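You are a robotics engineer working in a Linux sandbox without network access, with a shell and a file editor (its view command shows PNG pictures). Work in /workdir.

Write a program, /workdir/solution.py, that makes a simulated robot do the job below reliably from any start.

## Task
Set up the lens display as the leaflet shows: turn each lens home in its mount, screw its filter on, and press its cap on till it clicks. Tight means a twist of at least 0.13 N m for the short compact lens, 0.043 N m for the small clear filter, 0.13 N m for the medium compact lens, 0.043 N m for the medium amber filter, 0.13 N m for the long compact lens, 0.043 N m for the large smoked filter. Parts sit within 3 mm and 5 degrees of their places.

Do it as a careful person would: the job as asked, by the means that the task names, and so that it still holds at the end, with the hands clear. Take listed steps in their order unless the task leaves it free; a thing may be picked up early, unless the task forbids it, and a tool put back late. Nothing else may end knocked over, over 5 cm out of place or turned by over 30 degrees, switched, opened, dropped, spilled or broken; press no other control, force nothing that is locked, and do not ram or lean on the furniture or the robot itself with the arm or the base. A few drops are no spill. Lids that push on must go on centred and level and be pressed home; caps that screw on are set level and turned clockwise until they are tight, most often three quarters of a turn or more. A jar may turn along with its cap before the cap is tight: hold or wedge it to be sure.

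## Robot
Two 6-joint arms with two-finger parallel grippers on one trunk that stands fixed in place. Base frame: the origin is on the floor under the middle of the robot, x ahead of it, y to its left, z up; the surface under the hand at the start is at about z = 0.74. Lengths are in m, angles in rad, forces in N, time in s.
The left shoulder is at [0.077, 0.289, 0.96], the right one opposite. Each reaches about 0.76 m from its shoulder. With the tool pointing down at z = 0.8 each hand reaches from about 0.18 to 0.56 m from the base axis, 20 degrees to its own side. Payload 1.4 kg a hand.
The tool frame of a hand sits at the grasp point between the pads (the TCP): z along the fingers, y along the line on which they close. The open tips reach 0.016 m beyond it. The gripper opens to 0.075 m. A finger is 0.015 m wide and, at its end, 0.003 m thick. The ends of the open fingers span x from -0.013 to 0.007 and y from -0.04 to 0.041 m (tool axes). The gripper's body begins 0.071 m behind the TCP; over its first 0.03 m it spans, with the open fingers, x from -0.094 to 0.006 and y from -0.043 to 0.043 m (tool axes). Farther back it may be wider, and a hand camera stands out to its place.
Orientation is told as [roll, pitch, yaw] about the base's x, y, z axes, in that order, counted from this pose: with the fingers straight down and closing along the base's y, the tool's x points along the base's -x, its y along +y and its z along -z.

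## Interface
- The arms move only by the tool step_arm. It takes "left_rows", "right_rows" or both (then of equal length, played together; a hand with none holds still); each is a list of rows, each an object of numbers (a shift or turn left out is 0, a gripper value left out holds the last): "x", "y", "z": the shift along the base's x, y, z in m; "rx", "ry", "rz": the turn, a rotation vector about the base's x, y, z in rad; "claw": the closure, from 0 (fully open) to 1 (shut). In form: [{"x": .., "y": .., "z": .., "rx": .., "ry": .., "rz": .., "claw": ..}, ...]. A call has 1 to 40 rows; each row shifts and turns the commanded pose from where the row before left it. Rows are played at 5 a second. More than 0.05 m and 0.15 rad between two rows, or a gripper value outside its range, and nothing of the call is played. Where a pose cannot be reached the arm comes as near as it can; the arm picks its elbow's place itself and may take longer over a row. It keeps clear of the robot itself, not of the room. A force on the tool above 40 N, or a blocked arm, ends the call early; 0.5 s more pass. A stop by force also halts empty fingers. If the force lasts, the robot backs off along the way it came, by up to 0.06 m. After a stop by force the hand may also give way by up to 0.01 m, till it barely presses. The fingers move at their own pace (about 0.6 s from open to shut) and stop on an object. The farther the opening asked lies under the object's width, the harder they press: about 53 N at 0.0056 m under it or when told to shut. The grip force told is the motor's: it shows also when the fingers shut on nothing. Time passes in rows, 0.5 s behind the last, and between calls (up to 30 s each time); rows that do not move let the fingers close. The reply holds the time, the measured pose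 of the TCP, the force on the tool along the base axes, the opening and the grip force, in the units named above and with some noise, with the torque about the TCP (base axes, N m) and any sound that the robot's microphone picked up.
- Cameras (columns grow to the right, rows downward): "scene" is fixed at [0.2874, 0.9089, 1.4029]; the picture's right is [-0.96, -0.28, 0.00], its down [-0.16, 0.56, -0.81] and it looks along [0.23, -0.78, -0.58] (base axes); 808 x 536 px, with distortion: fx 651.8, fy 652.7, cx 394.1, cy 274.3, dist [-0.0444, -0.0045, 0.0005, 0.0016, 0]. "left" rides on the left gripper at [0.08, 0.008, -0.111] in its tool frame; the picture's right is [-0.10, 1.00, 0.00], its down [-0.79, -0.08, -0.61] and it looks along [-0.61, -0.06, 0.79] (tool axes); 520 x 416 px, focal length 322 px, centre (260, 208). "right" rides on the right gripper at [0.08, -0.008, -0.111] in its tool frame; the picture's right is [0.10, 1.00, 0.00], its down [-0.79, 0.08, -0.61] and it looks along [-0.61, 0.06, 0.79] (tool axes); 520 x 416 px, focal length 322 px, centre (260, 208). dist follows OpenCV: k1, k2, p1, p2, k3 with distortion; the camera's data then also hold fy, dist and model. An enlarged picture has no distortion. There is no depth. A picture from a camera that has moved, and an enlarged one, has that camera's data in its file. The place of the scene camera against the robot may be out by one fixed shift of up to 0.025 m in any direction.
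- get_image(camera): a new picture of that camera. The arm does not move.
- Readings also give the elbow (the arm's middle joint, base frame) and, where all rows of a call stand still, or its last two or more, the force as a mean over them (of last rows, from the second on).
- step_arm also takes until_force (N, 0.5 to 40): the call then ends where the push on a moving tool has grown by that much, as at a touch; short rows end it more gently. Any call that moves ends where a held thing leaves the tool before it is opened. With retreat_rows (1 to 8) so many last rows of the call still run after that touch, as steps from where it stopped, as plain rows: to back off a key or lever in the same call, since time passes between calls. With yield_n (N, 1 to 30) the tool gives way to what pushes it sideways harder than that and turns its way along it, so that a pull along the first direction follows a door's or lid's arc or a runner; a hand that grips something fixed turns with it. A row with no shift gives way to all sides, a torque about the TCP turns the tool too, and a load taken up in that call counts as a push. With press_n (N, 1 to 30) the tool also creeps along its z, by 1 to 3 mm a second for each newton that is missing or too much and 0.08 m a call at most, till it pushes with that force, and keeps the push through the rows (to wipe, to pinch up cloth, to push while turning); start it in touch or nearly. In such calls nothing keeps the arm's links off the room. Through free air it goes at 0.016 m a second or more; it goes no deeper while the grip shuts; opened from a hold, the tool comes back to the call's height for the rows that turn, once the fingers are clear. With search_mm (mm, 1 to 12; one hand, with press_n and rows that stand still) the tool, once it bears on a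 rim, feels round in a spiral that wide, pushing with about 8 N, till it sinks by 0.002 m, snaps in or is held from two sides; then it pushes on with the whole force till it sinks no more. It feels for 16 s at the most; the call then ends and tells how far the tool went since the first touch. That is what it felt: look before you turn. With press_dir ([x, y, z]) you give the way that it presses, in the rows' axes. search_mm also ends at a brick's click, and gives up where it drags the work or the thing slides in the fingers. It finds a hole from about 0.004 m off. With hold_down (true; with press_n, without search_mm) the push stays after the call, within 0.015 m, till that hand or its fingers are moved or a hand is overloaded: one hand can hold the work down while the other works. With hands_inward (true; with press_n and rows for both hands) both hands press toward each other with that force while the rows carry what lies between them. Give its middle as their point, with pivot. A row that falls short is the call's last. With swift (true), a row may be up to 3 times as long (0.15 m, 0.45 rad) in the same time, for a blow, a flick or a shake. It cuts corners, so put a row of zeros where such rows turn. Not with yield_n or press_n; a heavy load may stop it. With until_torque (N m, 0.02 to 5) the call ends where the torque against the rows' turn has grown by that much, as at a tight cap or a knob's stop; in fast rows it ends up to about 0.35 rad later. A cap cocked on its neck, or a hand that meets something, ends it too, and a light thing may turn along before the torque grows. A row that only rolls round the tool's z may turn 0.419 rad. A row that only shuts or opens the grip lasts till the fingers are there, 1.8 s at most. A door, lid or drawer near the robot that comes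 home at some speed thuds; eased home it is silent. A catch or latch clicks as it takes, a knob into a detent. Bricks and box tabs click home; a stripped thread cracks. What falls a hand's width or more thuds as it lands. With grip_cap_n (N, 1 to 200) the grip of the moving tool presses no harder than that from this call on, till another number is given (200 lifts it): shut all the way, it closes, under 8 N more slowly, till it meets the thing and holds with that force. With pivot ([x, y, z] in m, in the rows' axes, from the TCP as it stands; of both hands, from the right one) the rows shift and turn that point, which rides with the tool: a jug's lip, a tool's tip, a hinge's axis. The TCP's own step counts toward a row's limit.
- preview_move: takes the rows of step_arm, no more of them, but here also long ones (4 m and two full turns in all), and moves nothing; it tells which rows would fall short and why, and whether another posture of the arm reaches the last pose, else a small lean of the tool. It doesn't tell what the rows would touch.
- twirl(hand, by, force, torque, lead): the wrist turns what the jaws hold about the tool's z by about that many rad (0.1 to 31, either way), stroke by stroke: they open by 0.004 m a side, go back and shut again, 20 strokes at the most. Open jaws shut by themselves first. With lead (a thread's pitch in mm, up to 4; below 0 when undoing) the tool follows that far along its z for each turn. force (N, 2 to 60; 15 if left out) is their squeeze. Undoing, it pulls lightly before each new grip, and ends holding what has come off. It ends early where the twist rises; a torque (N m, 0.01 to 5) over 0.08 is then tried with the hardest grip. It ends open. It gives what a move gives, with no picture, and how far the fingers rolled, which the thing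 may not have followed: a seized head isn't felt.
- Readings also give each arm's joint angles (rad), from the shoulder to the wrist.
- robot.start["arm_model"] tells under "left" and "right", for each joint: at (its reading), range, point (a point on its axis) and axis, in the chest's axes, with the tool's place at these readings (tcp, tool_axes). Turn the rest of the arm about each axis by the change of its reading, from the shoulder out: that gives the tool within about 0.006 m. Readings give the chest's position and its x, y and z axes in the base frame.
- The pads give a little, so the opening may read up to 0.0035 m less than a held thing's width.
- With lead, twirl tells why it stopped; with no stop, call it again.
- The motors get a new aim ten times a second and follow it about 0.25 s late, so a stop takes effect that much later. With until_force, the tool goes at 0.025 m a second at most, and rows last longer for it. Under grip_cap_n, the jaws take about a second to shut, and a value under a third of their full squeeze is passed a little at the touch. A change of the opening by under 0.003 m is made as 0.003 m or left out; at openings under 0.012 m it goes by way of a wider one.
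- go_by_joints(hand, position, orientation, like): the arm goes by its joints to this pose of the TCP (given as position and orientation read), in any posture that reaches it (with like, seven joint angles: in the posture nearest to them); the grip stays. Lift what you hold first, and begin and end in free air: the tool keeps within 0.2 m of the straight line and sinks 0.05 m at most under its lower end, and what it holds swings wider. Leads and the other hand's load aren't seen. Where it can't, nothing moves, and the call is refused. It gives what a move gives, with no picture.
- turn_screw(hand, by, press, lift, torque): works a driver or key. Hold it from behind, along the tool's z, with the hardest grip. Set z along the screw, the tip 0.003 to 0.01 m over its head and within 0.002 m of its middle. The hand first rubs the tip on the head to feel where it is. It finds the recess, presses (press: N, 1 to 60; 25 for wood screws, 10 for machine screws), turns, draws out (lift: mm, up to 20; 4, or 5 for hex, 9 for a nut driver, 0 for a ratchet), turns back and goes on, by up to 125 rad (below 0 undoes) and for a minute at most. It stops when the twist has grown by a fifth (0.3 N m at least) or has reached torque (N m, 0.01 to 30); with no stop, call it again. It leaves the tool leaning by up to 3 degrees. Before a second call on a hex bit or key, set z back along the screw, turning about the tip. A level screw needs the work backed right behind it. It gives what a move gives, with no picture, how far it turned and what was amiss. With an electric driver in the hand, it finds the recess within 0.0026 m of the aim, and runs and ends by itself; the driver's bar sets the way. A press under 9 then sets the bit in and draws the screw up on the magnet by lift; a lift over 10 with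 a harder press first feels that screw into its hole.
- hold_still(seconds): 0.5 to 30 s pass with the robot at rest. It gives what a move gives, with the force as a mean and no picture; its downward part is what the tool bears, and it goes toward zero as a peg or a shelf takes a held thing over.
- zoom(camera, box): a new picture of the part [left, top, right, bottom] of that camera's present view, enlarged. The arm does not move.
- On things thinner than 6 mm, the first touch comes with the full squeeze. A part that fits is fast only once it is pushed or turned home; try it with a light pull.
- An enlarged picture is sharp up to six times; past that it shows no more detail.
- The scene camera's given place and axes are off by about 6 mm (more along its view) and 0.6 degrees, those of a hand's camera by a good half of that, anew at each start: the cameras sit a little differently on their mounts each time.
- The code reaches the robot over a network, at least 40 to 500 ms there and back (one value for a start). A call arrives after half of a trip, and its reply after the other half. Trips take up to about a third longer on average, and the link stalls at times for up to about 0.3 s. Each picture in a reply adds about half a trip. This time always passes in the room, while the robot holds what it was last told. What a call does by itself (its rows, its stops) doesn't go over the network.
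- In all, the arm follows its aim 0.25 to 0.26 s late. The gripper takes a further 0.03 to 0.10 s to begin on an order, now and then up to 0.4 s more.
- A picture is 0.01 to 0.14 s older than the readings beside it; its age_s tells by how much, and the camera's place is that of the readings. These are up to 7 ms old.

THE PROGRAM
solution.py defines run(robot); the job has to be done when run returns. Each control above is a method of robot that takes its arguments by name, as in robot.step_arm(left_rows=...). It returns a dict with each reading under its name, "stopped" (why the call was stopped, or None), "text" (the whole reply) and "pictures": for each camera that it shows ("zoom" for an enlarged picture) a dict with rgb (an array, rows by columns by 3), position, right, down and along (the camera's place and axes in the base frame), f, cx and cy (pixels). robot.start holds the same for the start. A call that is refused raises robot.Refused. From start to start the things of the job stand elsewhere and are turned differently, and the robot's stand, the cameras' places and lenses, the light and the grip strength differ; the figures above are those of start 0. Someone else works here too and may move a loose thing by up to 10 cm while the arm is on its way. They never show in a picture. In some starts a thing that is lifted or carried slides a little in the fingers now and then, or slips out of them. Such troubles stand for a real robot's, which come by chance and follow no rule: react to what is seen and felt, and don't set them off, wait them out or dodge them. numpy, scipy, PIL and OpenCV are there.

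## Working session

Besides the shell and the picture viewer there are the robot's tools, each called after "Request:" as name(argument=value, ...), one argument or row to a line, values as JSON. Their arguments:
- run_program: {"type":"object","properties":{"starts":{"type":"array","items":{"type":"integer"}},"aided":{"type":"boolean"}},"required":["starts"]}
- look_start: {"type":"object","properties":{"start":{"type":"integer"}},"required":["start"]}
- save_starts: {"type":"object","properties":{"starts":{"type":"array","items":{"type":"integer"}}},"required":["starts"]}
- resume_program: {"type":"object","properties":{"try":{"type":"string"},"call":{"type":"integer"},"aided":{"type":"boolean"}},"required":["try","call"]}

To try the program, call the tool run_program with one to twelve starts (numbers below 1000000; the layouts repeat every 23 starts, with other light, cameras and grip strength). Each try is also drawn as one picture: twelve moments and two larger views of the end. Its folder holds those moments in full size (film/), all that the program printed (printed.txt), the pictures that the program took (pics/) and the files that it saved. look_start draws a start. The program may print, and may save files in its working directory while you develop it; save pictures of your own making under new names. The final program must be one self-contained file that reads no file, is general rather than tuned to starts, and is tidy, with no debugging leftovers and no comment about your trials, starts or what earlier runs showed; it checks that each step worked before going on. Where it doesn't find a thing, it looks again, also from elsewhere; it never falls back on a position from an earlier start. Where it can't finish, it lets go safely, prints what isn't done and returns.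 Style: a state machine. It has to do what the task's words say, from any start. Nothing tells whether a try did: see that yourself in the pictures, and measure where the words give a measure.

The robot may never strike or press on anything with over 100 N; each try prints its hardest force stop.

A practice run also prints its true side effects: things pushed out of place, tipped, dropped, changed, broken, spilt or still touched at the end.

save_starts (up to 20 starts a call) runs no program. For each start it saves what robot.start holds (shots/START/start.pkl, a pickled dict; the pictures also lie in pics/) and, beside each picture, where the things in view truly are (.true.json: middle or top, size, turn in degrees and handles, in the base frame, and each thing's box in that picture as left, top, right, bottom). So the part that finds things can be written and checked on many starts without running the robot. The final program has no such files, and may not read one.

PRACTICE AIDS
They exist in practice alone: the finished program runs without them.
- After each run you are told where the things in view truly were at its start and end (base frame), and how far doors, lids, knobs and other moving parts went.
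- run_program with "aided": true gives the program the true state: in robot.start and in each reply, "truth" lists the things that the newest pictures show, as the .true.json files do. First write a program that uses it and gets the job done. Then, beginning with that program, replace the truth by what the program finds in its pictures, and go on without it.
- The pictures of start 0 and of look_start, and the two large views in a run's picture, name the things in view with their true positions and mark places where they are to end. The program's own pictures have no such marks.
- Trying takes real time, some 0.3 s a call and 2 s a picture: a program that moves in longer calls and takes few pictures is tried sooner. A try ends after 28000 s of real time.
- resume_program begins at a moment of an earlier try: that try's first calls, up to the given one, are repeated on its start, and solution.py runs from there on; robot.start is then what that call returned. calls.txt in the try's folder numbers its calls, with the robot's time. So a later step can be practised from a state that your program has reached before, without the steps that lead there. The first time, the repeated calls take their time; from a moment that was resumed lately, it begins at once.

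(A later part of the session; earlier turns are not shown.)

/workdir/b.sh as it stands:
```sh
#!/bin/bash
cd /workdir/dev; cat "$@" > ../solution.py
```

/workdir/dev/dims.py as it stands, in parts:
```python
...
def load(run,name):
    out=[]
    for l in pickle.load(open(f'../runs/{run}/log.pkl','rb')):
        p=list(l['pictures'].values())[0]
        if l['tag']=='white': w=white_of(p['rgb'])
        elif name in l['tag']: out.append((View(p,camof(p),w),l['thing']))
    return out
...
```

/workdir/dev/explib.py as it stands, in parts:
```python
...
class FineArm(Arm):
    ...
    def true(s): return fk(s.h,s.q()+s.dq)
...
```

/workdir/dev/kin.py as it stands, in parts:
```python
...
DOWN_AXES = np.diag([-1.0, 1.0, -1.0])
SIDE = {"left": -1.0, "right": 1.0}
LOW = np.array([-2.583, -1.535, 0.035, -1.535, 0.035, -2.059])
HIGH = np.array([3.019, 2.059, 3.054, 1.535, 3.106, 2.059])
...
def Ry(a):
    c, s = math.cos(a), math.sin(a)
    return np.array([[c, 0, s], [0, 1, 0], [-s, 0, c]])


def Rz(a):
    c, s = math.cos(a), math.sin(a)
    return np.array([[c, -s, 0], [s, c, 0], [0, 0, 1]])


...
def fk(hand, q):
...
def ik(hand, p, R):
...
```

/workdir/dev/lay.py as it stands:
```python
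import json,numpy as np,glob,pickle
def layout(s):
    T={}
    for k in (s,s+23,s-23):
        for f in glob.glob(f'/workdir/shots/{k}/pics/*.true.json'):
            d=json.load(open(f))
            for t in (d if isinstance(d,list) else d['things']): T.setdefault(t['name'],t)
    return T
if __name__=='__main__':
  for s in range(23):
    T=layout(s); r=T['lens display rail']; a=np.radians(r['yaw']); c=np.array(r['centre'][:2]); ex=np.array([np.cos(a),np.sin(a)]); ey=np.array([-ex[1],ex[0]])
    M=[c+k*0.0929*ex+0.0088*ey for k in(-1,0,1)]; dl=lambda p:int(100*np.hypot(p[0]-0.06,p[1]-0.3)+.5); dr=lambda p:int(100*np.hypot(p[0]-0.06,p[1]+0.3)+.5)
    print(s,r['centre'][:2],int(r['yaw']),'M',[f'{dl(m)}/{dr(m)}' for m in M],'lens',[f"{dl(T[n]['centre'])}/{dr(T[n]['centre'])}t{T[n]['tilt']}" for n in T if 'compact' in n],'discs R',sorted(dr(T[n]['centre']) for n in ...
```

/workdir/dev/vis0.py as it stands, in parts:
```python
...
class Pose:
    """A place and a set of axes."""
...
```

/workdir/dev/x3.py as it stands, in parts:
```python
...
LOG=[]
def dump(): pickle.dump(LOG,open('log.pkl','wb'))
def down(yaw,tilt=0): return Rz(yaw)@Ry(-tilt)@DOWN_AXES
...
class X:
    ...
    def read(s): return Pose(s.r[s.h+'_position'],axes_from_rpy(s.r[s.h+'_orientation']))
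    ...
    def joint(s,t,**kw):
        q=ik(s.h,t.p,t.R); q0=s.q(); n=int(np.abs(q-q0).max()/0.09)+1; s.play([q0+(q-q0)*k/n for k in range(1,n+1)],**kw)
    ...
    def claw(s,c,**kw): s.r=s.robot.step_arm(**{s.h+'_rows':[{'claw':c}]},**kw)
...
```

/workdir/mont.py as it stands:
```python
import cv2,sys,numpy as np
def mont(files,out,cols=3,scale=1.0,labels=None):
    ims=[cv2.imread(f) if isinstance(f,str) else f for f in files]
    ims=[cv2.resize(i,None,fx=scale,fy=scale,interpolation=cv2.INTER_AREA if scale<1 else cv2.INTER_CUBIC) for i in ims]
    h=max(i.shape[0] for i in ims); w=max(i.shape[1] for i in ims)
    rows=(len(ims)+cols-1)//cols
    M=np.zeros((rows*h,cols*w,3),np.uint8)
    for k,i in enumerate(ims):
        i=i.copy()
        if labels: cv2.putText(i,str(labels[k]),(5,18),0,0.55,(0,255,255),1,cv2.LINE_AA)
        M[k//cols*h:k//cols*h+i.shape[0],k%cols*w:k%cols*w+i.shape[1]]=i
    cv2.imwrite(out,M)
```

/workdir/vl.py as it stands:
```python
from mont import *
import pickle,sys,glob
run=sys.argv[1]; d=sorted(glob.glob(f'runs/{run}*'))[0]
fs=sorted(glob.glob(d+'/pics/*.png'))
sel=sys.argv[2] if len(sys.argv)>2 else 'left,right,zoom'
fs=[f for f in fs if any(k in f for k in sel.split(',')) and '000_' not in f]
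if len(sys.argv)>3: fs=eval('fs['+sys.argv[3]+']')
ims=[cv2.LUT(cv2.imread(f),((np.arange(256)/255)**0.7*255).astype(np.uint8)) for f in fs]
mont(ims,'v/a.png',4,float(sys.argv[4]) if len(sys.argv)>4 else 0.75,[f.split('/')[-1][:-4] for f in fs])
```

View /workdir/v/a.png

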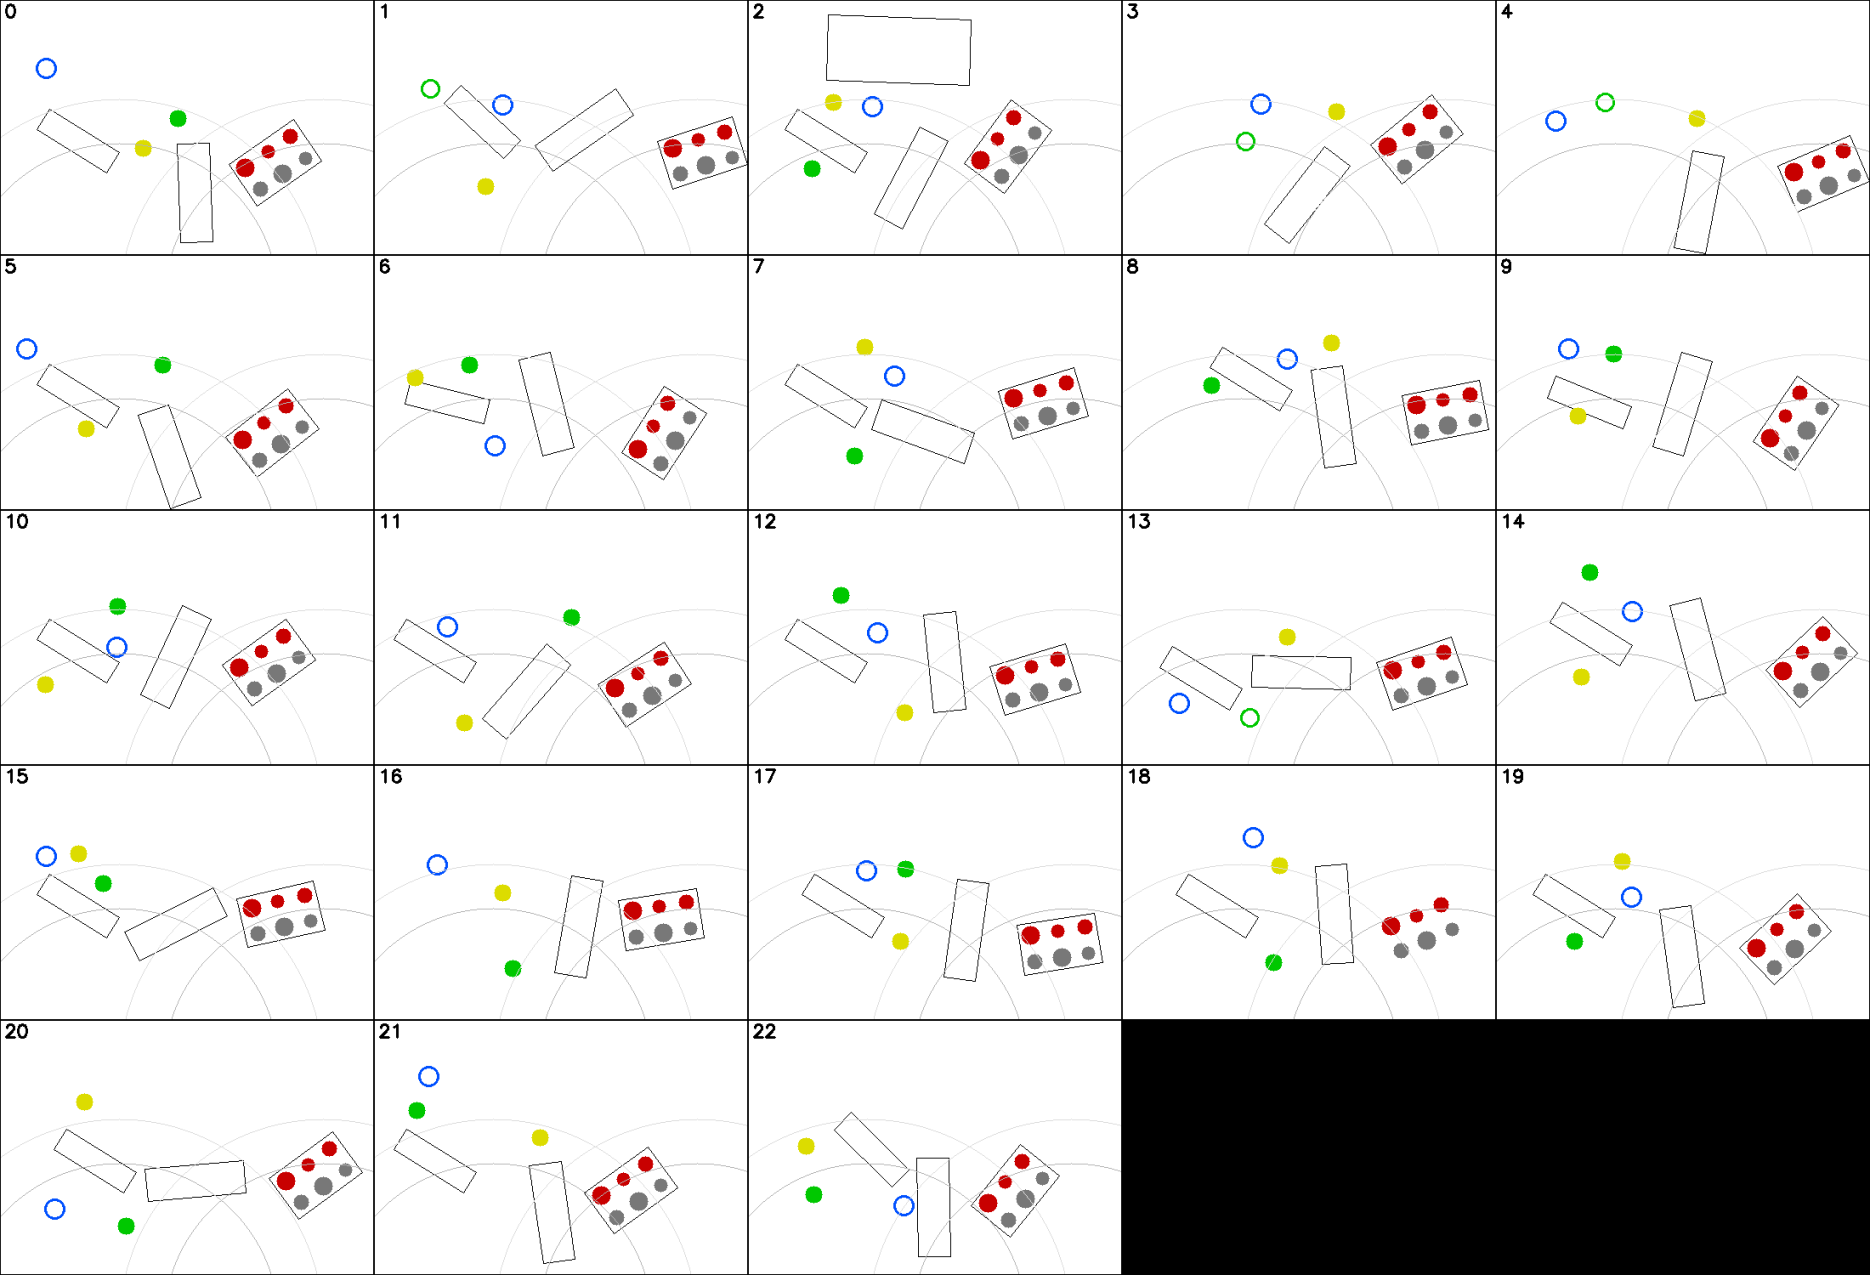

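```bash
cd /workdir/dev; python - <<'E'
from lay import *
for s in range(40):
    d=json.load(open(f'/workdir/shots/{s}/pics/000_scene.true.json'))['things']; c=json.load(open(f'/workdir/shots/{s}/pics/000_scene.json'))
    T=layout(s%23); miss=[n for n in T if n not in [t['name'] for t in d]]
    st=pickle.load(open(f'/workdir/shots/{s}/start.pkl','rb'))
    if s%3==0 or miss: print(s,np.round(c['position'],2),[t['foot_top_z'][0] for t in d if 'rail' in t['name']],st['left_position'],st['right_position'],st['chest position'],miss)
E
cat > e17.py <<'E'
CAM={h:np.array([0.08,-0.008*SIDE[h],-0.111]) for h in SIDE}
def lookpose(h,pt,dist,tilt,roll=0,off=0.38):
    pt=np.array(pt); az=math.atan2(pt[1]+0.3*SIDE[h],pt[0]-0.06); R=Rz(az+roll)@Ry(-tilt)@DOWN_AXES; d=R@[-math.sin(off),0,math.cos(off)]
    return Pose(pt-d*dist-R@CAM[h],R)
def okpose(h,t,z=0.85):
    q=ik(h,t.p,t.R); return q is not None and (q>LOW+0.08).all() and (q<HIGH-0.08).all() and q[2]>0.6 and t.p[2]>z and (t@CAM[h])[2]>z
def choose(h,pt,dist,tilt,roll,z=0.85):
    C=[(abs(t-tilt)+abs(r-roll)*0.4+abs(d-dist)*4,d,t,r) for d in (dist,dist+0.03,dist+0.06,dist-0.03) for t in np.arange(-0.4,0.9,0.1) for r in roll+np.arange(-0.6,0.61,0.2)]
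    for _,d,t,r in sorted(C):
        T=lookpose(h,pt,d,t,r)
        if okpose(h,T,z): return T
def surveypose(h,az,r=0.27,z=0.99,tilt=-0.1): return Pose([0.06+r*math.cos(az),-0.3*SIDE[h]+r*math.sin(az),z],down(az,tilt))
SURVEY={'left':(-0.6,0.35),'right':(0.1,0.75)}
def run(robot):
    A={h:X(robot,h,np.zeros(6)) for h in SIDE}; T={}
    def pic(a,tag,box=None):
        r=robot.zoom(camera=a.h,box=[int(x) for x in box]) if box is not None else robot.get_image(camera=a.h); LOG.append(dict(tag=tag,hand=a.h,pictures=r['pictures'],truth=r.get('truth'),read={k:v for k,v in a.r.items() if k not in ('pictures','truth')}))
        for t in r.get('truth') or []: T[t['name']]=t
    def zoom(a,tag,pt,rad):
        p=[l for l in LOG if l.get('hand')==a.h and a.h in l['pictures']][-1]['pictures'][a.h]; d=np.array(pt)-p['position']; z=d@p['along']; u,v=260+322*d@p['right']/z,208+322*d@p['down']/z; w=min(322*rad/z,208)
        u=np.clip(u,w*1.25,520-w*1.25); v=np.clip(v,w,416-w); pic(a,tag,[u-w*1.25,v-w,u+w*1.25,v+w])
    park={h:Pose([0.24,-0.5*SIDE[h],0.97],down(-0.6*SIDE[h])) for h in SIDE}
    A['right'].joint(park['right'])
    for h in SIDE:
        a=A[h]
        for az in SURVEY[h]:
            a.joint(surveypose(h,az),claw=0); pic(a,'survey'); pic(a,'fingers',[110,110,410,350])
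            if h=='left' and az>0 or h=='right' and az<0.5: a.claw(0.65); pic(a,'fingers',[150,140,370,316])
        c=np.array(T['lens display rail']['centre'])
        for dist,tilt,roll in ((0.28,-0.2,0.9),(0.3,0.4,0),(0.28,-0.2,-0.9),(0.33,0.1,0.4)):
            t=choose(h,c,dist,tilt,roll)
            if t is not None: a.joint(t,claw=0); pic(a,'rail')
        for n in list(T):
            if (h=='left' and 'compact' in n) or (h=='right' and n in ('small clear filter','medium amber filter','large pinch cap','filter board')):
                t=choose(h,T[n]['centre'],0.2 if 'board' not in n else 0.28,0.1,0,0.83)
                if t is not None: a.joint(t); pic(a,'near '+n); zoom(a,'zoom '+n,T[n]['centre'],0.06 if 'board' not in n else 0.12)
                a.joint(Pose(*fk(h,a.q()+[0,-0.25,0,0.1,0,0])))
        a.joint(park[h])
    r=robot.zoom(camera='scene',box=[0,0,808,536]); LOG.append(dict(tag='scene',pictures=r['pictures'],truth=r.get('truth')))
    dump()
E
cd ..; ./b.sh kin.py vis0.py x3.py e17.py; cd dev; python - <<'E'
exec(open('../solution.py').read())
from lay import layout
for h in SIDE:
    for az in SURVEY[h]: print(h,okpose(h,surveypose(h,az)))
for s in (1,3,6,12,14,21,2,9):
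    T=layout(s); print(s,[[choose(h,T['lens display rail']['centre'],*v) is not None for v in ((0.28,-0.2,0.9),(0.3,0.4,0),(0.28,-0.2,-0.9),(0.33,0.1,0.4))] for h in SIDE],[choose('left',T[n]['centre'],0.2,0.1,0,0.83) is not None for n in T if 'compact' in n])
E
```

```text
0 [0.29 0.91 1.4 ] [0.74] [0.3203, 0.0914, 0.9617] [0.3254, -0.2226, 0.9606] [0.0, -0.0001, 0.9598] []
3 [0.28 0.62 1.49] [0.74] [0.3219, 0.0859, 0.9615] [0.2773, -0.1859, 1.0103] [-0.0002, 0.0, 0.9601] []
5 [0.08 0.83 1.49] [0.74] [0.2635, 0.0686, 0.9905] [0.2853, -0.1741, 1.0065] [-0.0001, 0.0001, 0.96] ['lens holder']
6 [ 0.17 -0.46  1.7 ] [0.74] [0.2666, 0.4582, 0.9585] [0.2574, -0.4678, 0.9585] [0.0001, 0.0001, 0.9602] []
9 [-0.12 -0.88  2.09] [0.74] [0.2789, 0.4444, 0.9829] [0.331, -0.2137, 0.9607] [-0.0, -0.0001, 0.9599] []
12 [-0.26  0.72  2.24] [0.74] [0.3055, 0.1395, 0.9607] [0.2501, -0.4778, 1.0054] [0.0, 0.0001, 0.9601] []
15 [ 0.19 -0.59  1.6 ] [0.74] [0.2692, 0.4601, 0.981] [0.2575, -0.4673, 0.9592] [0.0001, 0.0001, 0.96] []
18 [ 0.12 -0.33  2.16] [0.74] [0.2936, 0.418, 1.0024] [0.2757, -0.5729, 0.9606] [-0.0001, -0.0001, 0.9598] []
21 [-0.    0.72  1.44] [0.74] [0.3483, 0.2357, 0.9598] [0.3086, -0.1259, 0.9905] [-0.0, -0.0002, 0.9599] []
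23 [-0.12 -0.74  2.21] [0.74] [0.2643, 0.0675, 0.9867] [0.341, -0.1972, 0.9605] [0.0, -0.0001, 0.96] ['lens holder']
24 [0.01 0.7  1.44] [0.74] [0.3195, 0.1012, 0.96] [0.2837, -0.568, 0.9611] [-0.0, 0.0001, 0.9599] ['medium pinch cap']
25 [0.32 0.79 1.45] [0.74] [0.2431, 0.4856, 0.9594] [0.2807, -0.4405, 1.0127] [0.0001, -0.0001, 0.96] ['filter board', 'leaflet']
27 [ 0.09 -0.4   1.68] [0.74] [0.271, 0.0481, 0.9615] [0.3192, -0.2316, 1.0169] [0.0001, -0.0001, 0.96] ['long compact lens']
30 [0.28 0.71 1.48] [0.74] [0.2774, 0.4494, 0.9609] [0.2519, -0.4815, 0.9589] [0.0001, -0.0, 0.9602] []
33 [-0.03 -0.61  1.71] [0.74] [0.2637, 0.4629, 0.9588] [0.3517, -0.1777, 0.9604] [-0.0, -0.0003, 0.9602] []
34 [-0.05 -0.54  1.97] [0.74] [0.3078, 0.1336, 0.9609] [0.2535, -0.4702, 0.9586] [0.0, 0.0001, 0.96] ['lens holder']
36 [ 0.17 -0.52  1.68] [0.74] [0.2783, 0.4388, 0.9592] [0.2449, -0.487, 0.9578] [0.0001, -0.0003, 0.96] []
39 [ 0.35 -0.53  1.56] [0.74] [0.2581, 0.097, 1.0145] [0.3282, -0.2189, 0.9605] [-0.0, -0.0001, 0.96] []
left False
left False
right False
right False
1 [[True, True, True, True], [True, True, True, True]] [True, True, True]
3 [[True, True, True, True], [True, True, True, True]] [True, True, True]
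6 [[True, True, True, True], [True, True, True, True]] [True, True, True]
12 [[True, True, True, True], [True, True, True, True]] [True, True, True]
14 [[True, True, True, True], [True, True, True, True]] [True, True, True]
21 [[True, True, True, True], [True, True, True, True]] [True, True, True]
2 [[True, True, True, True], [True, True, True, True]] [True, True, True]
9 [[True, True, True, True], [True, True, True, True]] [True, True, True]
```

```bash
cd /workdir/dev; python - <<'E'
exec(open('../solution.py').read())
for r in (0.2,0.27,0.33):
  for z in (0.93,0.96,0.99,1.02):
    print(r,z,[ (lambda t:ik('left',t.p,t.R)[1:4].round(2))(surveypose('left',0,r,z,tilt)) for tilt in (-0.1,0,0.1,0.2)])
E
```

```text
0.2 0.93 [array([0.01, 2.04, 1.19]), array([-0.09,  2.11,  1.12]), array([-0.18,  2.18,  1.05]), array([-0.28,  2.25,  0.97])]
0.2 0.96 [array([-0.01,  1.94,  1.31]), array([-0.1 ,  2.  ,  1.24]), array([-0.2 ,  2.07,  1.17]), array([-0.29,  2.14,  1.1 ])]
0.2 0.99 [array([-0.02,  1.82,  1.43]), array([-0.11,  1.89,  1.36]), array([-0.2 ,  1.95,  1.29]), array([-0.29,  2.02,  1.22])]
0.2 1.02 [array([-0.01,  1.7 ,  1.55]), array([-0.1 ,  1.76,  1.48]), array([-0.19,  1.82,  1.41]), array([-0.28,  1.89,  1.33])]
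0.27 0.93 [array([0.27, 1.74, 1.23]), array([0.18, 1.83, 1.13]), array([0.09, 1.92, 1.03]), array([-0.01,  2.02,  0.93])]
0.27 0.96 [array([0.25, 1.64, 1.35]), array([0.16, 1.73, 1.25]), array([0.07, 1.82, 1.15]), array([-0.02,  1.91,  1.05])]
0.27 0.99 [array([0.25, 1.52, 1.47]), array([0.16, 1.61, 1.37]), array([0.07, 1.7 , 1.27]), array([-0.03,  1.8 ,  1.17])]
0.27 1.02 [array([0.26, 1.39, 1.59]), array([0.17, 1.48, 1.49]), array([0.08, 1.57, 1.39]), array([-0.01,  1.66,  1.29])]
0.33 0.93 [array([0.5 , 1.42, 1.32]), array([0.4 , 1.54, 1.2 ]), array([0.31, 1.65, 1.08]), array([0.22, 1.77, 0.96])]
0.33 0.96 [array([0.5 , 1.31, 1.44]), array([0.4 , 1.43, 1.32]), array([0.3 , 1.55, 1.2 ]), array([0.2 , 1.66, 1.07])]
0.33 0.99 [array([0.51, 1.17, 1.56]), array([0.4 , 1.3 , 1.44]), array([0.3 , 1.42, 1.32]), array([0.2 , 1.54, 1.19])]
0.33 1.02 [array([0.54, 1.  , 1.7 ]), array([0.43, 1.15, 1.57]), array([0.32, 1.28, 1.44]), array([0.22, 1.41, 1.32])]
```

```bash
cd /workdir/dev; sed -i 's/def surveypose(h,az,r=0.27,z=0.99,tilt=-0.1)/def surveypose(h,az,r=0.24,z=0.98,tilt=-0.07)/' e17.py; cd ..; ./b.sh kin.py vis0.py x3.py e17.py; cd dev; python - <<'E'
exec(open('../solution.py').read())
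for h in SIDE:
    for az in SURVEY[h]: print(h,okpose(h,surveypose(h,az)))
E
```

```text
left True
left True
right True
right True
```

Request:
run_program(
  starts=[1,3,6,12,14,21,2,9],
  aided=true,
)

```text
start 1: the program ran to its end; ended at 83 s after 64 calls; force stops 0; side effects: none; picture: runs/022_start1/film.png
truly, at the start (base frame, m): lens display rail middle [0.567, 0.031, 0.752], turned 125.0 degrees; short compact lens middle [0.402, 0.322, 0.76], turned 156.0 degrees; small clear filter middle [0.487, -0.404, 0.759], turned -102.0 degrees; small pinch cap middle [0.538, -0.304, 0.759], turned -97.0 degrees; medium compact lens middle [0.688, 0.483, 0.767], turned 142.0 degrees; medium amber filter middle [0.439, -0.251, 0.759], turned -82.0 degrees; medium pinch cap middle [0.562, -0.38, 0.759], turned -83.0 degrees; long compact lens middle [0.641, 0.272, 0.769], turned -130.0 degrees; large smoked filter middle [0.463, -0.327, 0.759], turned -62.0 degrees; large pinch cap middle [0.513, -0.228, 0.759], turned -69.0 degrees; filter board middle [0.5, -0.316, 0.747], turned -72.0 degrees; lens holder middle [0.591, 0.331, 0.747], turned -133.0 degrees
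truly, at the end (base frame, m): lens display rail middle [0.567, 0.031, 0.752], turned 125.0 degrees; short compact lens middle [0.402, 0.322, 0.76], turned 156.0 degrees; small clear filter middle [0.487, -0.404, 0.759], turned -102.0 degrees; small pinch cap middle [0.538, -0.304, 0.759], turned -97.0 degrees; medium compact lens middle [0.688, 0.483, 0.767], turned 142.0 degrees; medium amber filter middle [0.439, -0.251, 0.759], turned -82.0 degrees; medium pinch cap middle [0.562, -0.38, 0.759], turned -83.0 degrees; long compact lens middle [0.641, 0.272, 0.769], turned -130.0 degrees; large smoked filter middle [0.463, -0.327, 0.759], turned -62.0 degrees; large pinch cap middle [0.513, -0.228, 0.759], turned -69.0 degrees; filter board middle [0.5, -0.316, 0.747], turned -72.0 degrees

start 3: the program ran to its end; ended at 74 s after 64 calls; force stops 0; side effects: none; picture: runs/022_start3/film.png
truly, at the start (base frame, m): lens display rail middle [0.376, 0.106, 0.752], turned -38.0 degrees; short compact lens middle [0.621, 0.018, 0.76], turned 67.0 degrees; small clear filter middle [0.56, -0.304, 0.759], turned -81.0 degrees; small pinch cap middle [0.57, -0.193, 0.759], turned -76.0 degrees; medium compact lens middle [0.533, 0.286, 0.767], turned -155.0 degrees; medium amber filter middle [0.459, -0.18, 0.759], turned -61.0 degrees; medium pinch cap middle [0.621, -0.255, 0.759], turned -62.0 degrees; long compact lens middle [0.645, 0.241, 0.769], turned 117.0 degrees; large smoked filter middle [0.51, -0.242, 0.759], turned -41.0 degrees; large pinch cap middle [0.52, -0.131, 0.759], turned -48.0 degrees; filter board middle [0.54, -0.217, 0.747], turned -51.0 degrees
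truly, at the end (base frame, m): lens display rail middle [0.376, 0.106, 0.752], turned -38.0 degrees; short compact lens middle [0.621, 0.018, 0.76], turned 67.0 degrees; small clear filter middle [0.56, -0.304, 0.759], turned -81.0 degrees; small pinch cap middle [0.57, -0.193, 0.759], turned -76.0 degrees; medium compact lens middle [0.533, 0.286, 0.767], turned -155.0 degrees; medium amber filter middle [0.459, -0.18, 0.759], turned -61.0 degrees; medium pinch cap middle [0.621, -0.255, 0.759], turned -62.0 degrees; long compact lens middle [0.645, 0.241, 0.769], turned 117.0 degrees; large smoked filter middle [0.51, -0.242, 0.759], turned -41.0 degrees; large pinch cap middle [0.52, -0.131, 0.759], turned -48.0 degrees; lens holder middle [0.57, 0.41, 0.747], turned -154.0 degrees

start 6: the program ran to its end; ended at 77 s after 64 calls; force stops 0; side effects: none; picture: runs/022_start6/film.png
truly, at the start (base frame, m): lens display rail middle [0.512, 0.142, 0.752], turned 14.0 degrees; short compact lens middle [0.59, 0.528, 0.765], turned 78.0 degrees; small clear filter middle [0.472, -0.279, 0.759], turned -63.0 degrees; small pinch cap middle [0.447, -0.171, 0.759], turned -58.0 degrees; medium compact lens middle [0.626, 0.37, 0.767], turned 105.0 degrees; medium amber filter middle [0.337, -0.193, 0.759], turned -43.0 degrees; medium pinch cap middle [0.514, -0.214, 0.759], turned -44.0 degrees; long compact lens middle [0.388, 0.295, 0.769], turned 32.0 degrees; large smoked filter middle [0.405, -0.236, 0.759], turned -23.0 degrees; large pinch cap middle [0.379, -0.127, 0.759], turned -30.0 degrees; lens holder middle [0.517, 0.434, 0.747], turned -104.0 degrees; filter board middle [0.426, -0.203, 0.747], turned -33.0 degrees
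truly, at the end (base frame, m): lens display rail middle [0.512, 0.142, 0.752], turned 14.0 degrees; short compact lens middle [0.59, 0.528, 0.765], turned 78.0 degrees; small clear filter middle [0.472, -0.279, 0.759], turned -63.0 degrees; small pinch cap middle [0.447, -0.171, 0.759], turned -58.0 degrees; medium compact lens middle [0.626, 0.37, 0.767], turned 105.0 degrees; medium amber filter middle [0.337, -0.193, 0.759], turned -43.0 degrees; medium pinch cap middle [0.514, -0.214, 0.759], turned -44.0 degrees; long compact lens middle [0.388, 0.295, 0.769], turned 32.0 degrees; large smoked filter middle [0.405, -0.236, 0.759], turned -23.0 degrees; large pinch cap middle [0.379, -0.127, 0.759], turned -30.0 degrees; lens holder middle [0.517, 0.434, 0.747], turned -104.0 degrees; filter board middle [0.426, -0.203, 0.747], turned -33.0 degrees

start 12: the program ran to its end; ended at 92 s after 64 calls; force stops 0; side effects: none; picture: runs/022_start12/film.png
truly, at the start (base frame, m): lens display rail middle [0.503, 0.071, 0.752], turned -174.0 degrees; short compact lens middle [0.355, 0.189, 0.76], turned 10.0 degrees; small clear filter middle [0.437, -0.283, 0.759], turned -103.0 degrees; small pinch cap middle [0.489, -0.183, 0.759], turned -98.0 degrees; medium compact lens middle [0.7, 0.376, 0.767], turned 97.0 degrees; medium amber filter middle [0.391, -0.129, 0.759], turned -83.0 degrees; medium pinch cap middle [0.512, -0.26, 0.759], turned -84.0 degrees; long compact lens middle [0.588, 0.268, 0.769], turned 115.0 degrees; large smoked filter middle [0.414, -0.206, 0.759], turned -63.0 degrees; large pinch cap middle [0.465, -0.107, 0.759], turned -70.0 degrees; lens holder middle [0.535, 0.42, 0.747], turned -122.0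 degrees; filter board middle [0.451, -0.195, 0.747], turned -73.0 degrees
truly, at the end (base frame, m): lens display rail middle [0.503, 0.071, 0.752], turned -174.0 degrees; small clear filter middle [0.437, -0.283, 0.759], turned -103.0 degrees; small pinch cap middle [0.489, -0.183, 0.759], turned -98.0 degrees; medium compact lens middle [0.7, 0.376, 0.767], turned 97.0 degrees; medium amber filter middle [0.391, -0.129, 0.759], turned -83.0 degrees; medium pinch cap middle [0.512, -0.26, 0.759], turned -84.0 degrees; long compact lens middle [0.588, 0.268, 0.769], turned 115.0 degrees; large smoked filter middle [0.414, -0.206, 0.759], turned -63.0 degrees; large pinch cap middle [0.465, -0.107, 0.759], turned -70.0 degrees; lens holder middle [0.535, 0.42, 0.747], turned -122.0 degrees; filter board middle [0.451, -0.195, 0.747], turned -73.0 degrees

start 14: the program ran to its end; ended at 69 s after 64 calls; force stops 0; side effects: none; picture: runs/022_start14/film.png
truly, at the start (base frame, m): lens display rail middle [0.54, 0.056, 0.752], turned 15.0 degrees; short compact lens middle [0.458, 0.399, 0.76], turned 44.0 degrees; small clear filter middle [0.529, -0.363, 0.759], turned -77.0 degrees; small pinch cap middle [0.532, -0.251, 0.759], turned -72.0 degrees; medium compact lens middle [0.767, 0.374, 0.767], turned -167.0 degrees; medium amber filter middle [0.42, -0.246, 0.759], turned -57.0 degrees; medium pinch cap middle [0.586, -0.31, 0.759], turned -58.0 degrees; long compact lens middle [0.652, 0.249, 0.769], turned -147.0 degrees; large smoked filter middle [0.475, -0.304, 0.759], turned -37.0 degrees; large pinch cap middle [0.477, -0.193, 0.759], turned -44.0 degrees; lens holder middle [0.585, 0.37, 0.747], turned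 -122.0 degrees; filter board middle [0.503, -0.278, 0.747], turned -47.0 degrees
truly, at the end (base frame, m): lens display rail middle [0.54, 0.056, 0.752], turned 15.0 degrees; short compact lens middle [0.458, 0.399, 0.76], turned 44.0 degrees; small clear filter middle [0.529, -0.363, 0.759], turned -77.0 degrees; small pinch cap middle [0.532, -0.251, 0.759], turned -72.0 degrees; medium compact lens middle [0.767, 0.374, 0.767], turned -167.0 degrees; medium amber filter middle [0.42, -0.246, 0.759], turned -57.0 degrees; medium pinch cap middle [0.586, -0.31, 0.759], turned -58.0 degrees; long compact lens middle [0.652, 0.249, 0.769], turned -147.0 degrees; large smoked filter middle [0.475, -0.304, 0.759], turned -37.0 degrees; large pinch cap middle [0.477, -0.193, 0.759], turned -44.0 degrees; filter board middle [0.503, -0.278, 0.747], turned -47.0 degrees; lens holder middle [0.585, 0.37, 0.747], turned -122.0 degrees

start 21: the program ran to its end; ended at 73 s after 64 calls; force stops 0; side effects: none; picture: runs/022_start21/film.png
truly, at the start (base frame, m): lens display rail middle [0.384, 0.126, 0.752], turned 8.0 degrees; short compact lens middle [0.604, 0.162, 0.76], turned -155.0 degrees; small clear filter middle [0.464, -0.194, 0.759], turned -84.0 degrees; small pinch cap middle [0.481, -0.083, 0.759], turned -79.0 degrees; medium compact lens middle [0.683, 0.525, 0.767], turned 111.0 degrees; medium amber filter middle [0.37, -0.064, 0.759], turned -64.0 degrees; medium pinch cap middle [0.527, -0.148, 0.759], turned -65.0 degrees; long compact lens middle [0.785, 0.489, 0.769], turned -47.0 degrees; large smoked filter middle [0.417, -0.129, 0.759], turned -44.0 degrees; large pinch cap middle [0.434, -0.018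, 0.759], turned -51.0 degrees; filter board middle [0.449, -0.106, 0.747], turned -54.0 degrees; lens holder middle [0.535, 0.47, 0.747], turned -122.0 degrees
truly, at the end (base frame, m): lens display rail middle [0.384, 0.126, 0.752], turned 8.0 degrees; short compact lens middle [0.604, 0.162, 0.76], turned -155.0 degrees; small clear filter middle [0.464, -0.194, 0.759], turned -84.0 degrees; small pinch cap middle [0.481, -0.083, 0.759], turned -79.0 degrees; medium compact lens middle [0.683, 0.525, 0.767], turned 111.0 degrees; medium amber filter middle [0.37, -0.064, 0.759], turned -64.0 degrees; medium pinch cap middle [0.527, -0.148, 0.759], turned -65.0 degrees; long compact lens middle [0.785, 0.489, 0.769], turned -47.0 degrees; large smoked filter middle [0.417, -0.129, 0.759], turned -44.0 degrees; large pinch cap middle [0.434, -0.018, 0.759], turned -51.0 degrees; lens holder middle [0.535, 0.47, 0.747], turned -122.0 degrees

start 2: the program ran to its end; ended at 71 s after 64 calls; force stops 0; side effects: none; picture: runs/022_start2/film.png
truly, at the start (base frame, m): lens display rail middle [0.427, 0.17, 0.752], turned 152.0 degrees; short compact lens middle [0.648, 0.399, 0.76], turned -88.0 degrees; small clear filter middle [0.558, -0.193, 0.759], turned -67.0 degrees; small pinch cap middle [0.542, -0.083, 0.759], turned -62.0 degrees; medium compact lens middle [0.454, 0.461, 0.767], turned -150.0 degrees; medium amber filter middle [0.431, -0.097, 0.759], turned -47.0 degrees; medium pinch cap middle [0.605, -0.131, 0.759], turned -48.0 degrees; long compact lens middle [0.637, 0.285, 0.769], turned -113.0 degrees; large smoked filter middle [0.495, -0.145, 0.759], turned -27.0 degrees; large pinch cap middle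 [0.478, -0.034, 0.759], turned -34.0 degrees; lens holder middle [0.535, 0.42, 0.747], turned -122.0 degrees; filter board middle [0.518, -0.114, 0.747], turned -37.0 degrees; leaflet middle [0.802, 0.206, 0.873], turned -92.0 degrees
truly, at the end (base frame, m): lens display rail middle [0.427, 0.17, 0.752], turned 152.0 degrees; short compact lens middle [0.648, 0.399, 0.76], turned -88.0 degrees; small clear filter middle [0.558, -0.193, 0.759], turned -67.0 degrees; small pinch cap middle [0.542, -0.083, 0.759], turned -62.0 degrees; medium compact lens middle [0.454, 0.461, 0.767], turned -150.0 degrees; medium amber filter middle [0.431, -0.097, 0.759], turned -47.0 degrees; medium pinch cap middle [0.605, -0.131, 0.759], turned -48.0 degrees; long compact lens middle [0.637, 0.285, 0.769], turned -113.0 degrees; large smoked filter middle [0.495, -0.145, 0.759], turned -27.0 degrees; lens holder middle [0.535, 0.42, 0.747], turned -122.0 degrees

start 9: the program ran to its end; ended at 69 s after 64 calls; force stops 0; side effects: none; picture: runs/022_start9/film.png
truly, at the start (base frame, m): lens display rail middle [0.512, 0.101, 0.752], turned -17.0 degrees; short compact lens middle [0.476, 0.41, 0.764], turned -101.0 degrees; small clear filter middle [0.5, -0.309, 0.759], turned -64.0 degrees; small pinch cap middle [0.477, -0.2, 0.759], turned -59.0 degrees; medium compact lens middle [0.66, 0.303, 0.767], turned -149.0 degrees; medium amber filter middle [0.367, -0.219, 0.759], turned -44.0 degrees; medium pinch cap middle [0.543, -0.244, 0.759], turned -45.0 degrees; long compact lens middle [0.673, 0.437, 0.769], turned -52.0 degrees; large smoked filter middle [0.433, -0.264, 0.759], turned -24.0 degrees; large pinch cap middle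 [0.411, -0.155, 0.759], turned -31.0 degrees; filter board middle [0.455, -0.232, 0.747], turned -34.0 degrees; lens holder middle [0.516, 0.375, 0.747], turned -112.0 degrees
truly, at the end (base frame, m): lens display rail middle [0.512, 0.101, 0.752], turned -17.0 degrees; short compact lens middle [0.476, 0.41, 0.764], turned -101.0 degrees; small clear filter middle [0.5, -0.309, 0.759], turned -64.0 degrees; small pinch cap middle [0.477, -0.2, 0.759], turned -59.0 degrees; medium compact lens middle [0.66, 0.303, 0.767], turned -149.0 degrees; medium pinch cap middle [0.543, -0.244, 0.759], turned -45.0 degrees; long compact lens middle [0.673, 0.437, 0.769], turned -52.0 degrees; large smoked filter middle [0.433, -0.264, 0.759], turned -24.0 degrees; large pinch cap middle [0.411, -0.155, 0.759], turned -31.0 degrees; lens holder middle [0.516, 0.375, 0.747], turned -112.0 degrees; filter board middle [0.455, -0.232, 0.747], turned -34.0 degrees
```

```bash
cd /workdir; python vl.py 022_start1 left,right,zoom '0:36' 0.6; python - <<'E'
import cv2
from mont import mont
import glob,numpy as np
fs=[f for f in sorted(glob.glob('runs/022_start1/pics/*.png')) if '000_' not in f]
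print(len(fs))
ims=[cv2.resize(cv2.LUT(cv2.imread(f),((np.arange(256)/255)**0.7*255).astype(np.uint8)),(312,250),interpolation=cv2.INTER_AREA) for f in fs]
mont(ims,'v/a.png',6,1,[f.split('/')[-1][:-4] for f in fs])
E
```

```text
33
```

View /workdir/v/a.png

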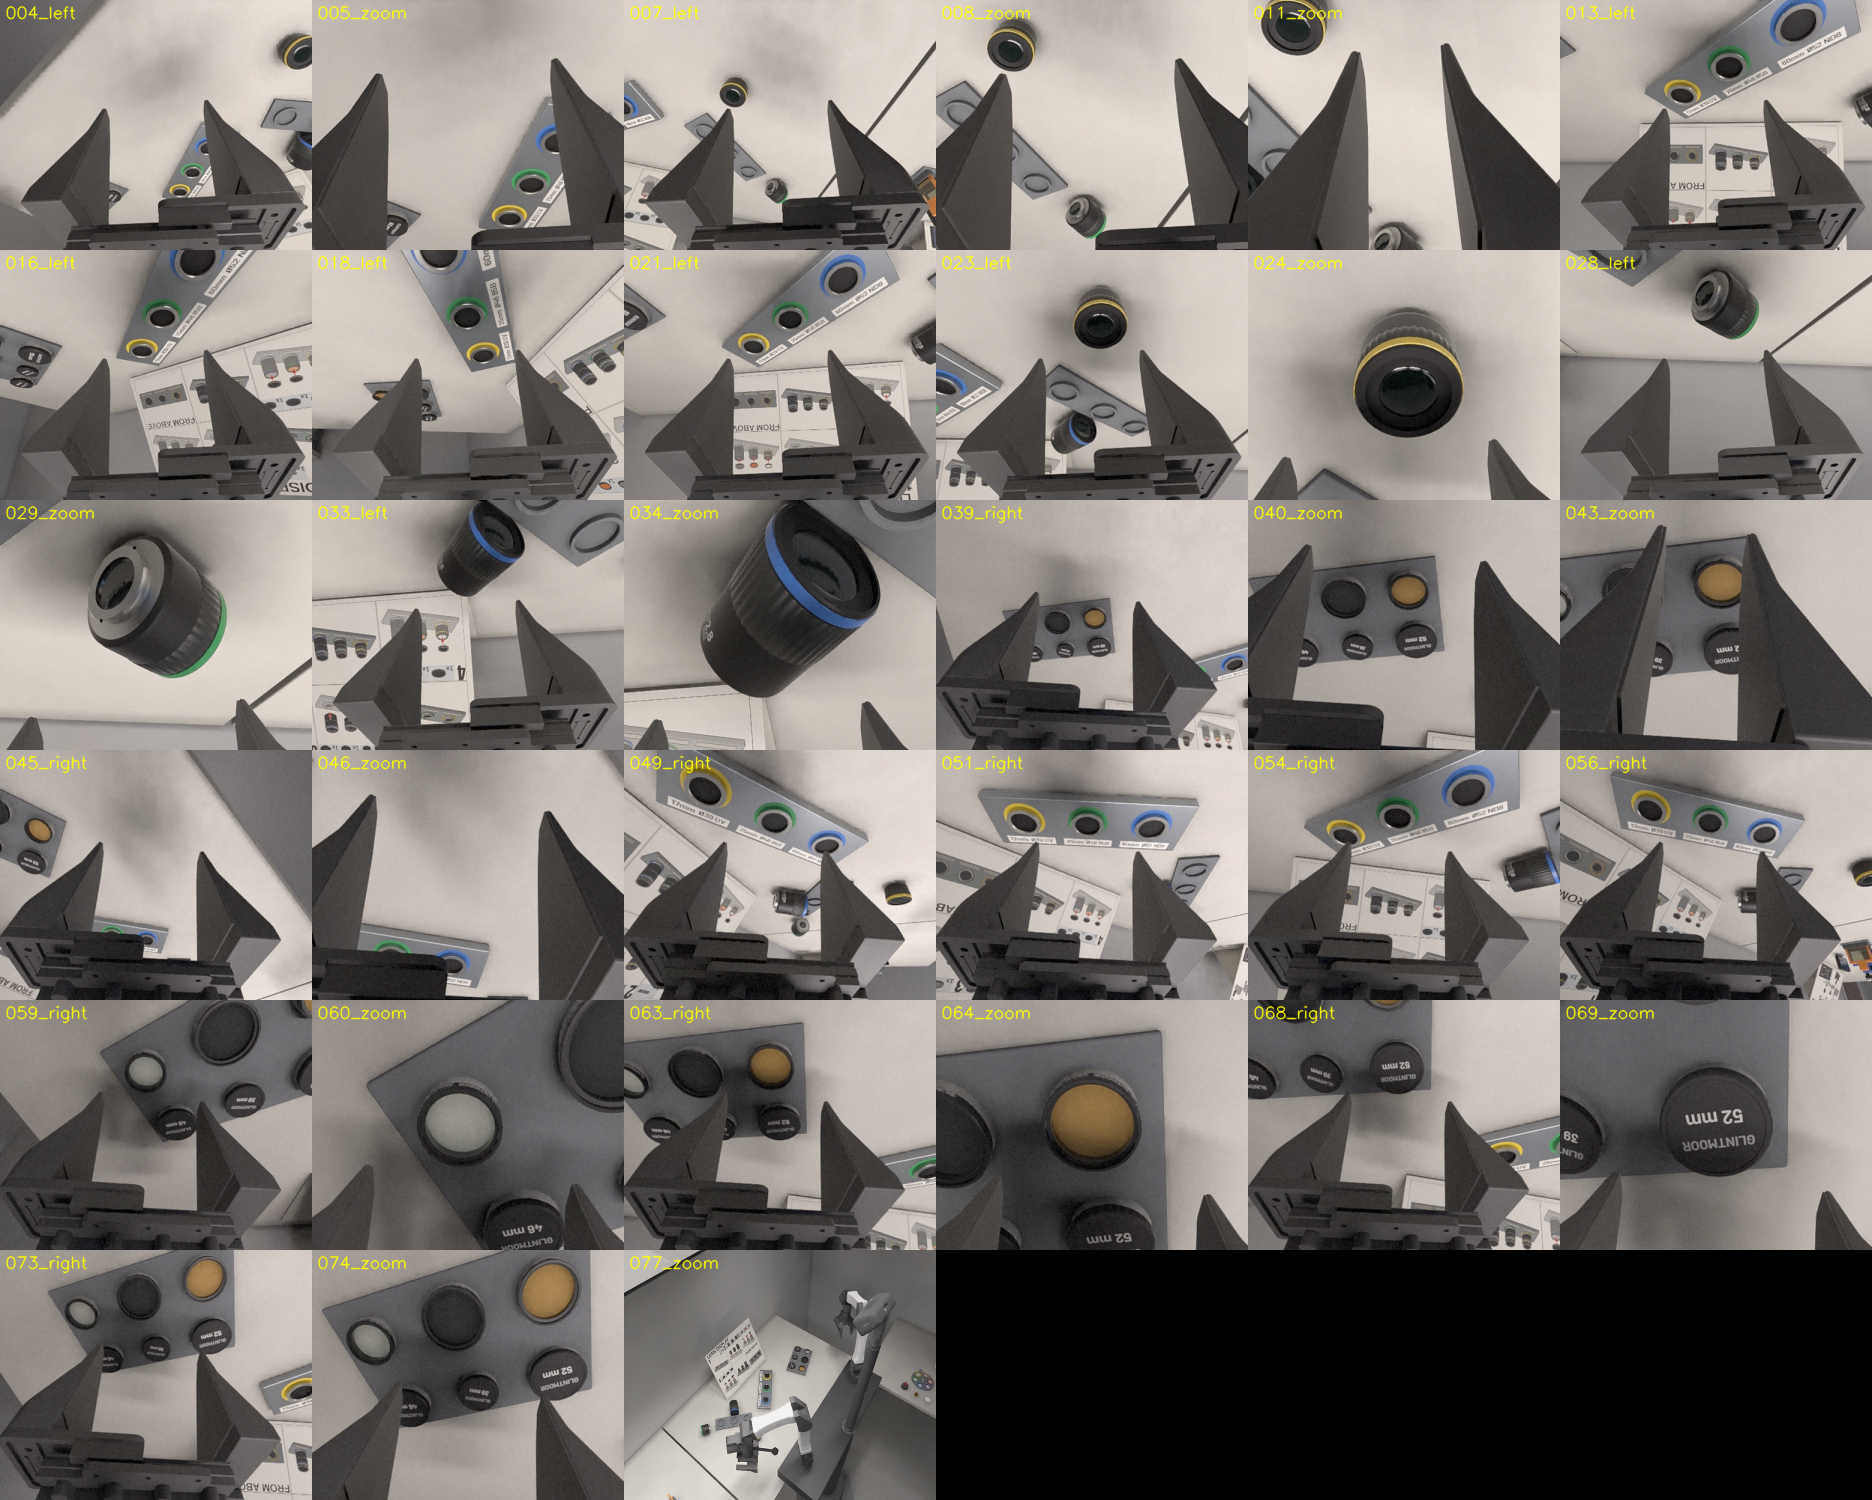

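```bash
cd /workdir; python - <<'E'
import cv2,pickle,glob,numpy as np
from mont import mont
ims=[];lab=[]
for run in ('022_start3','022_start14','022_start21'):
    for l in pickle.load(open(f'runs/{run}/log.pkl','rb')):
        if l['tag'].startswith('zoom') and l['hand']=='right':
            p=l['pictures']['zoom']; im=p['rgb'][...,::-1]; ims.append(cv2.LUT(im.copy(),((np.arange(256)/255)**0.6*255).astype(np.uint8))); lab.append(run+l['tag'][4:]); 
print(ims[0].shape)
mont([cv2.resize(i,(470,376),interpolation=cv2.INTER_AREA) for i in ims],'v/a.png',4,1,lab)
E
```

```text
(416, 520, 3)
```

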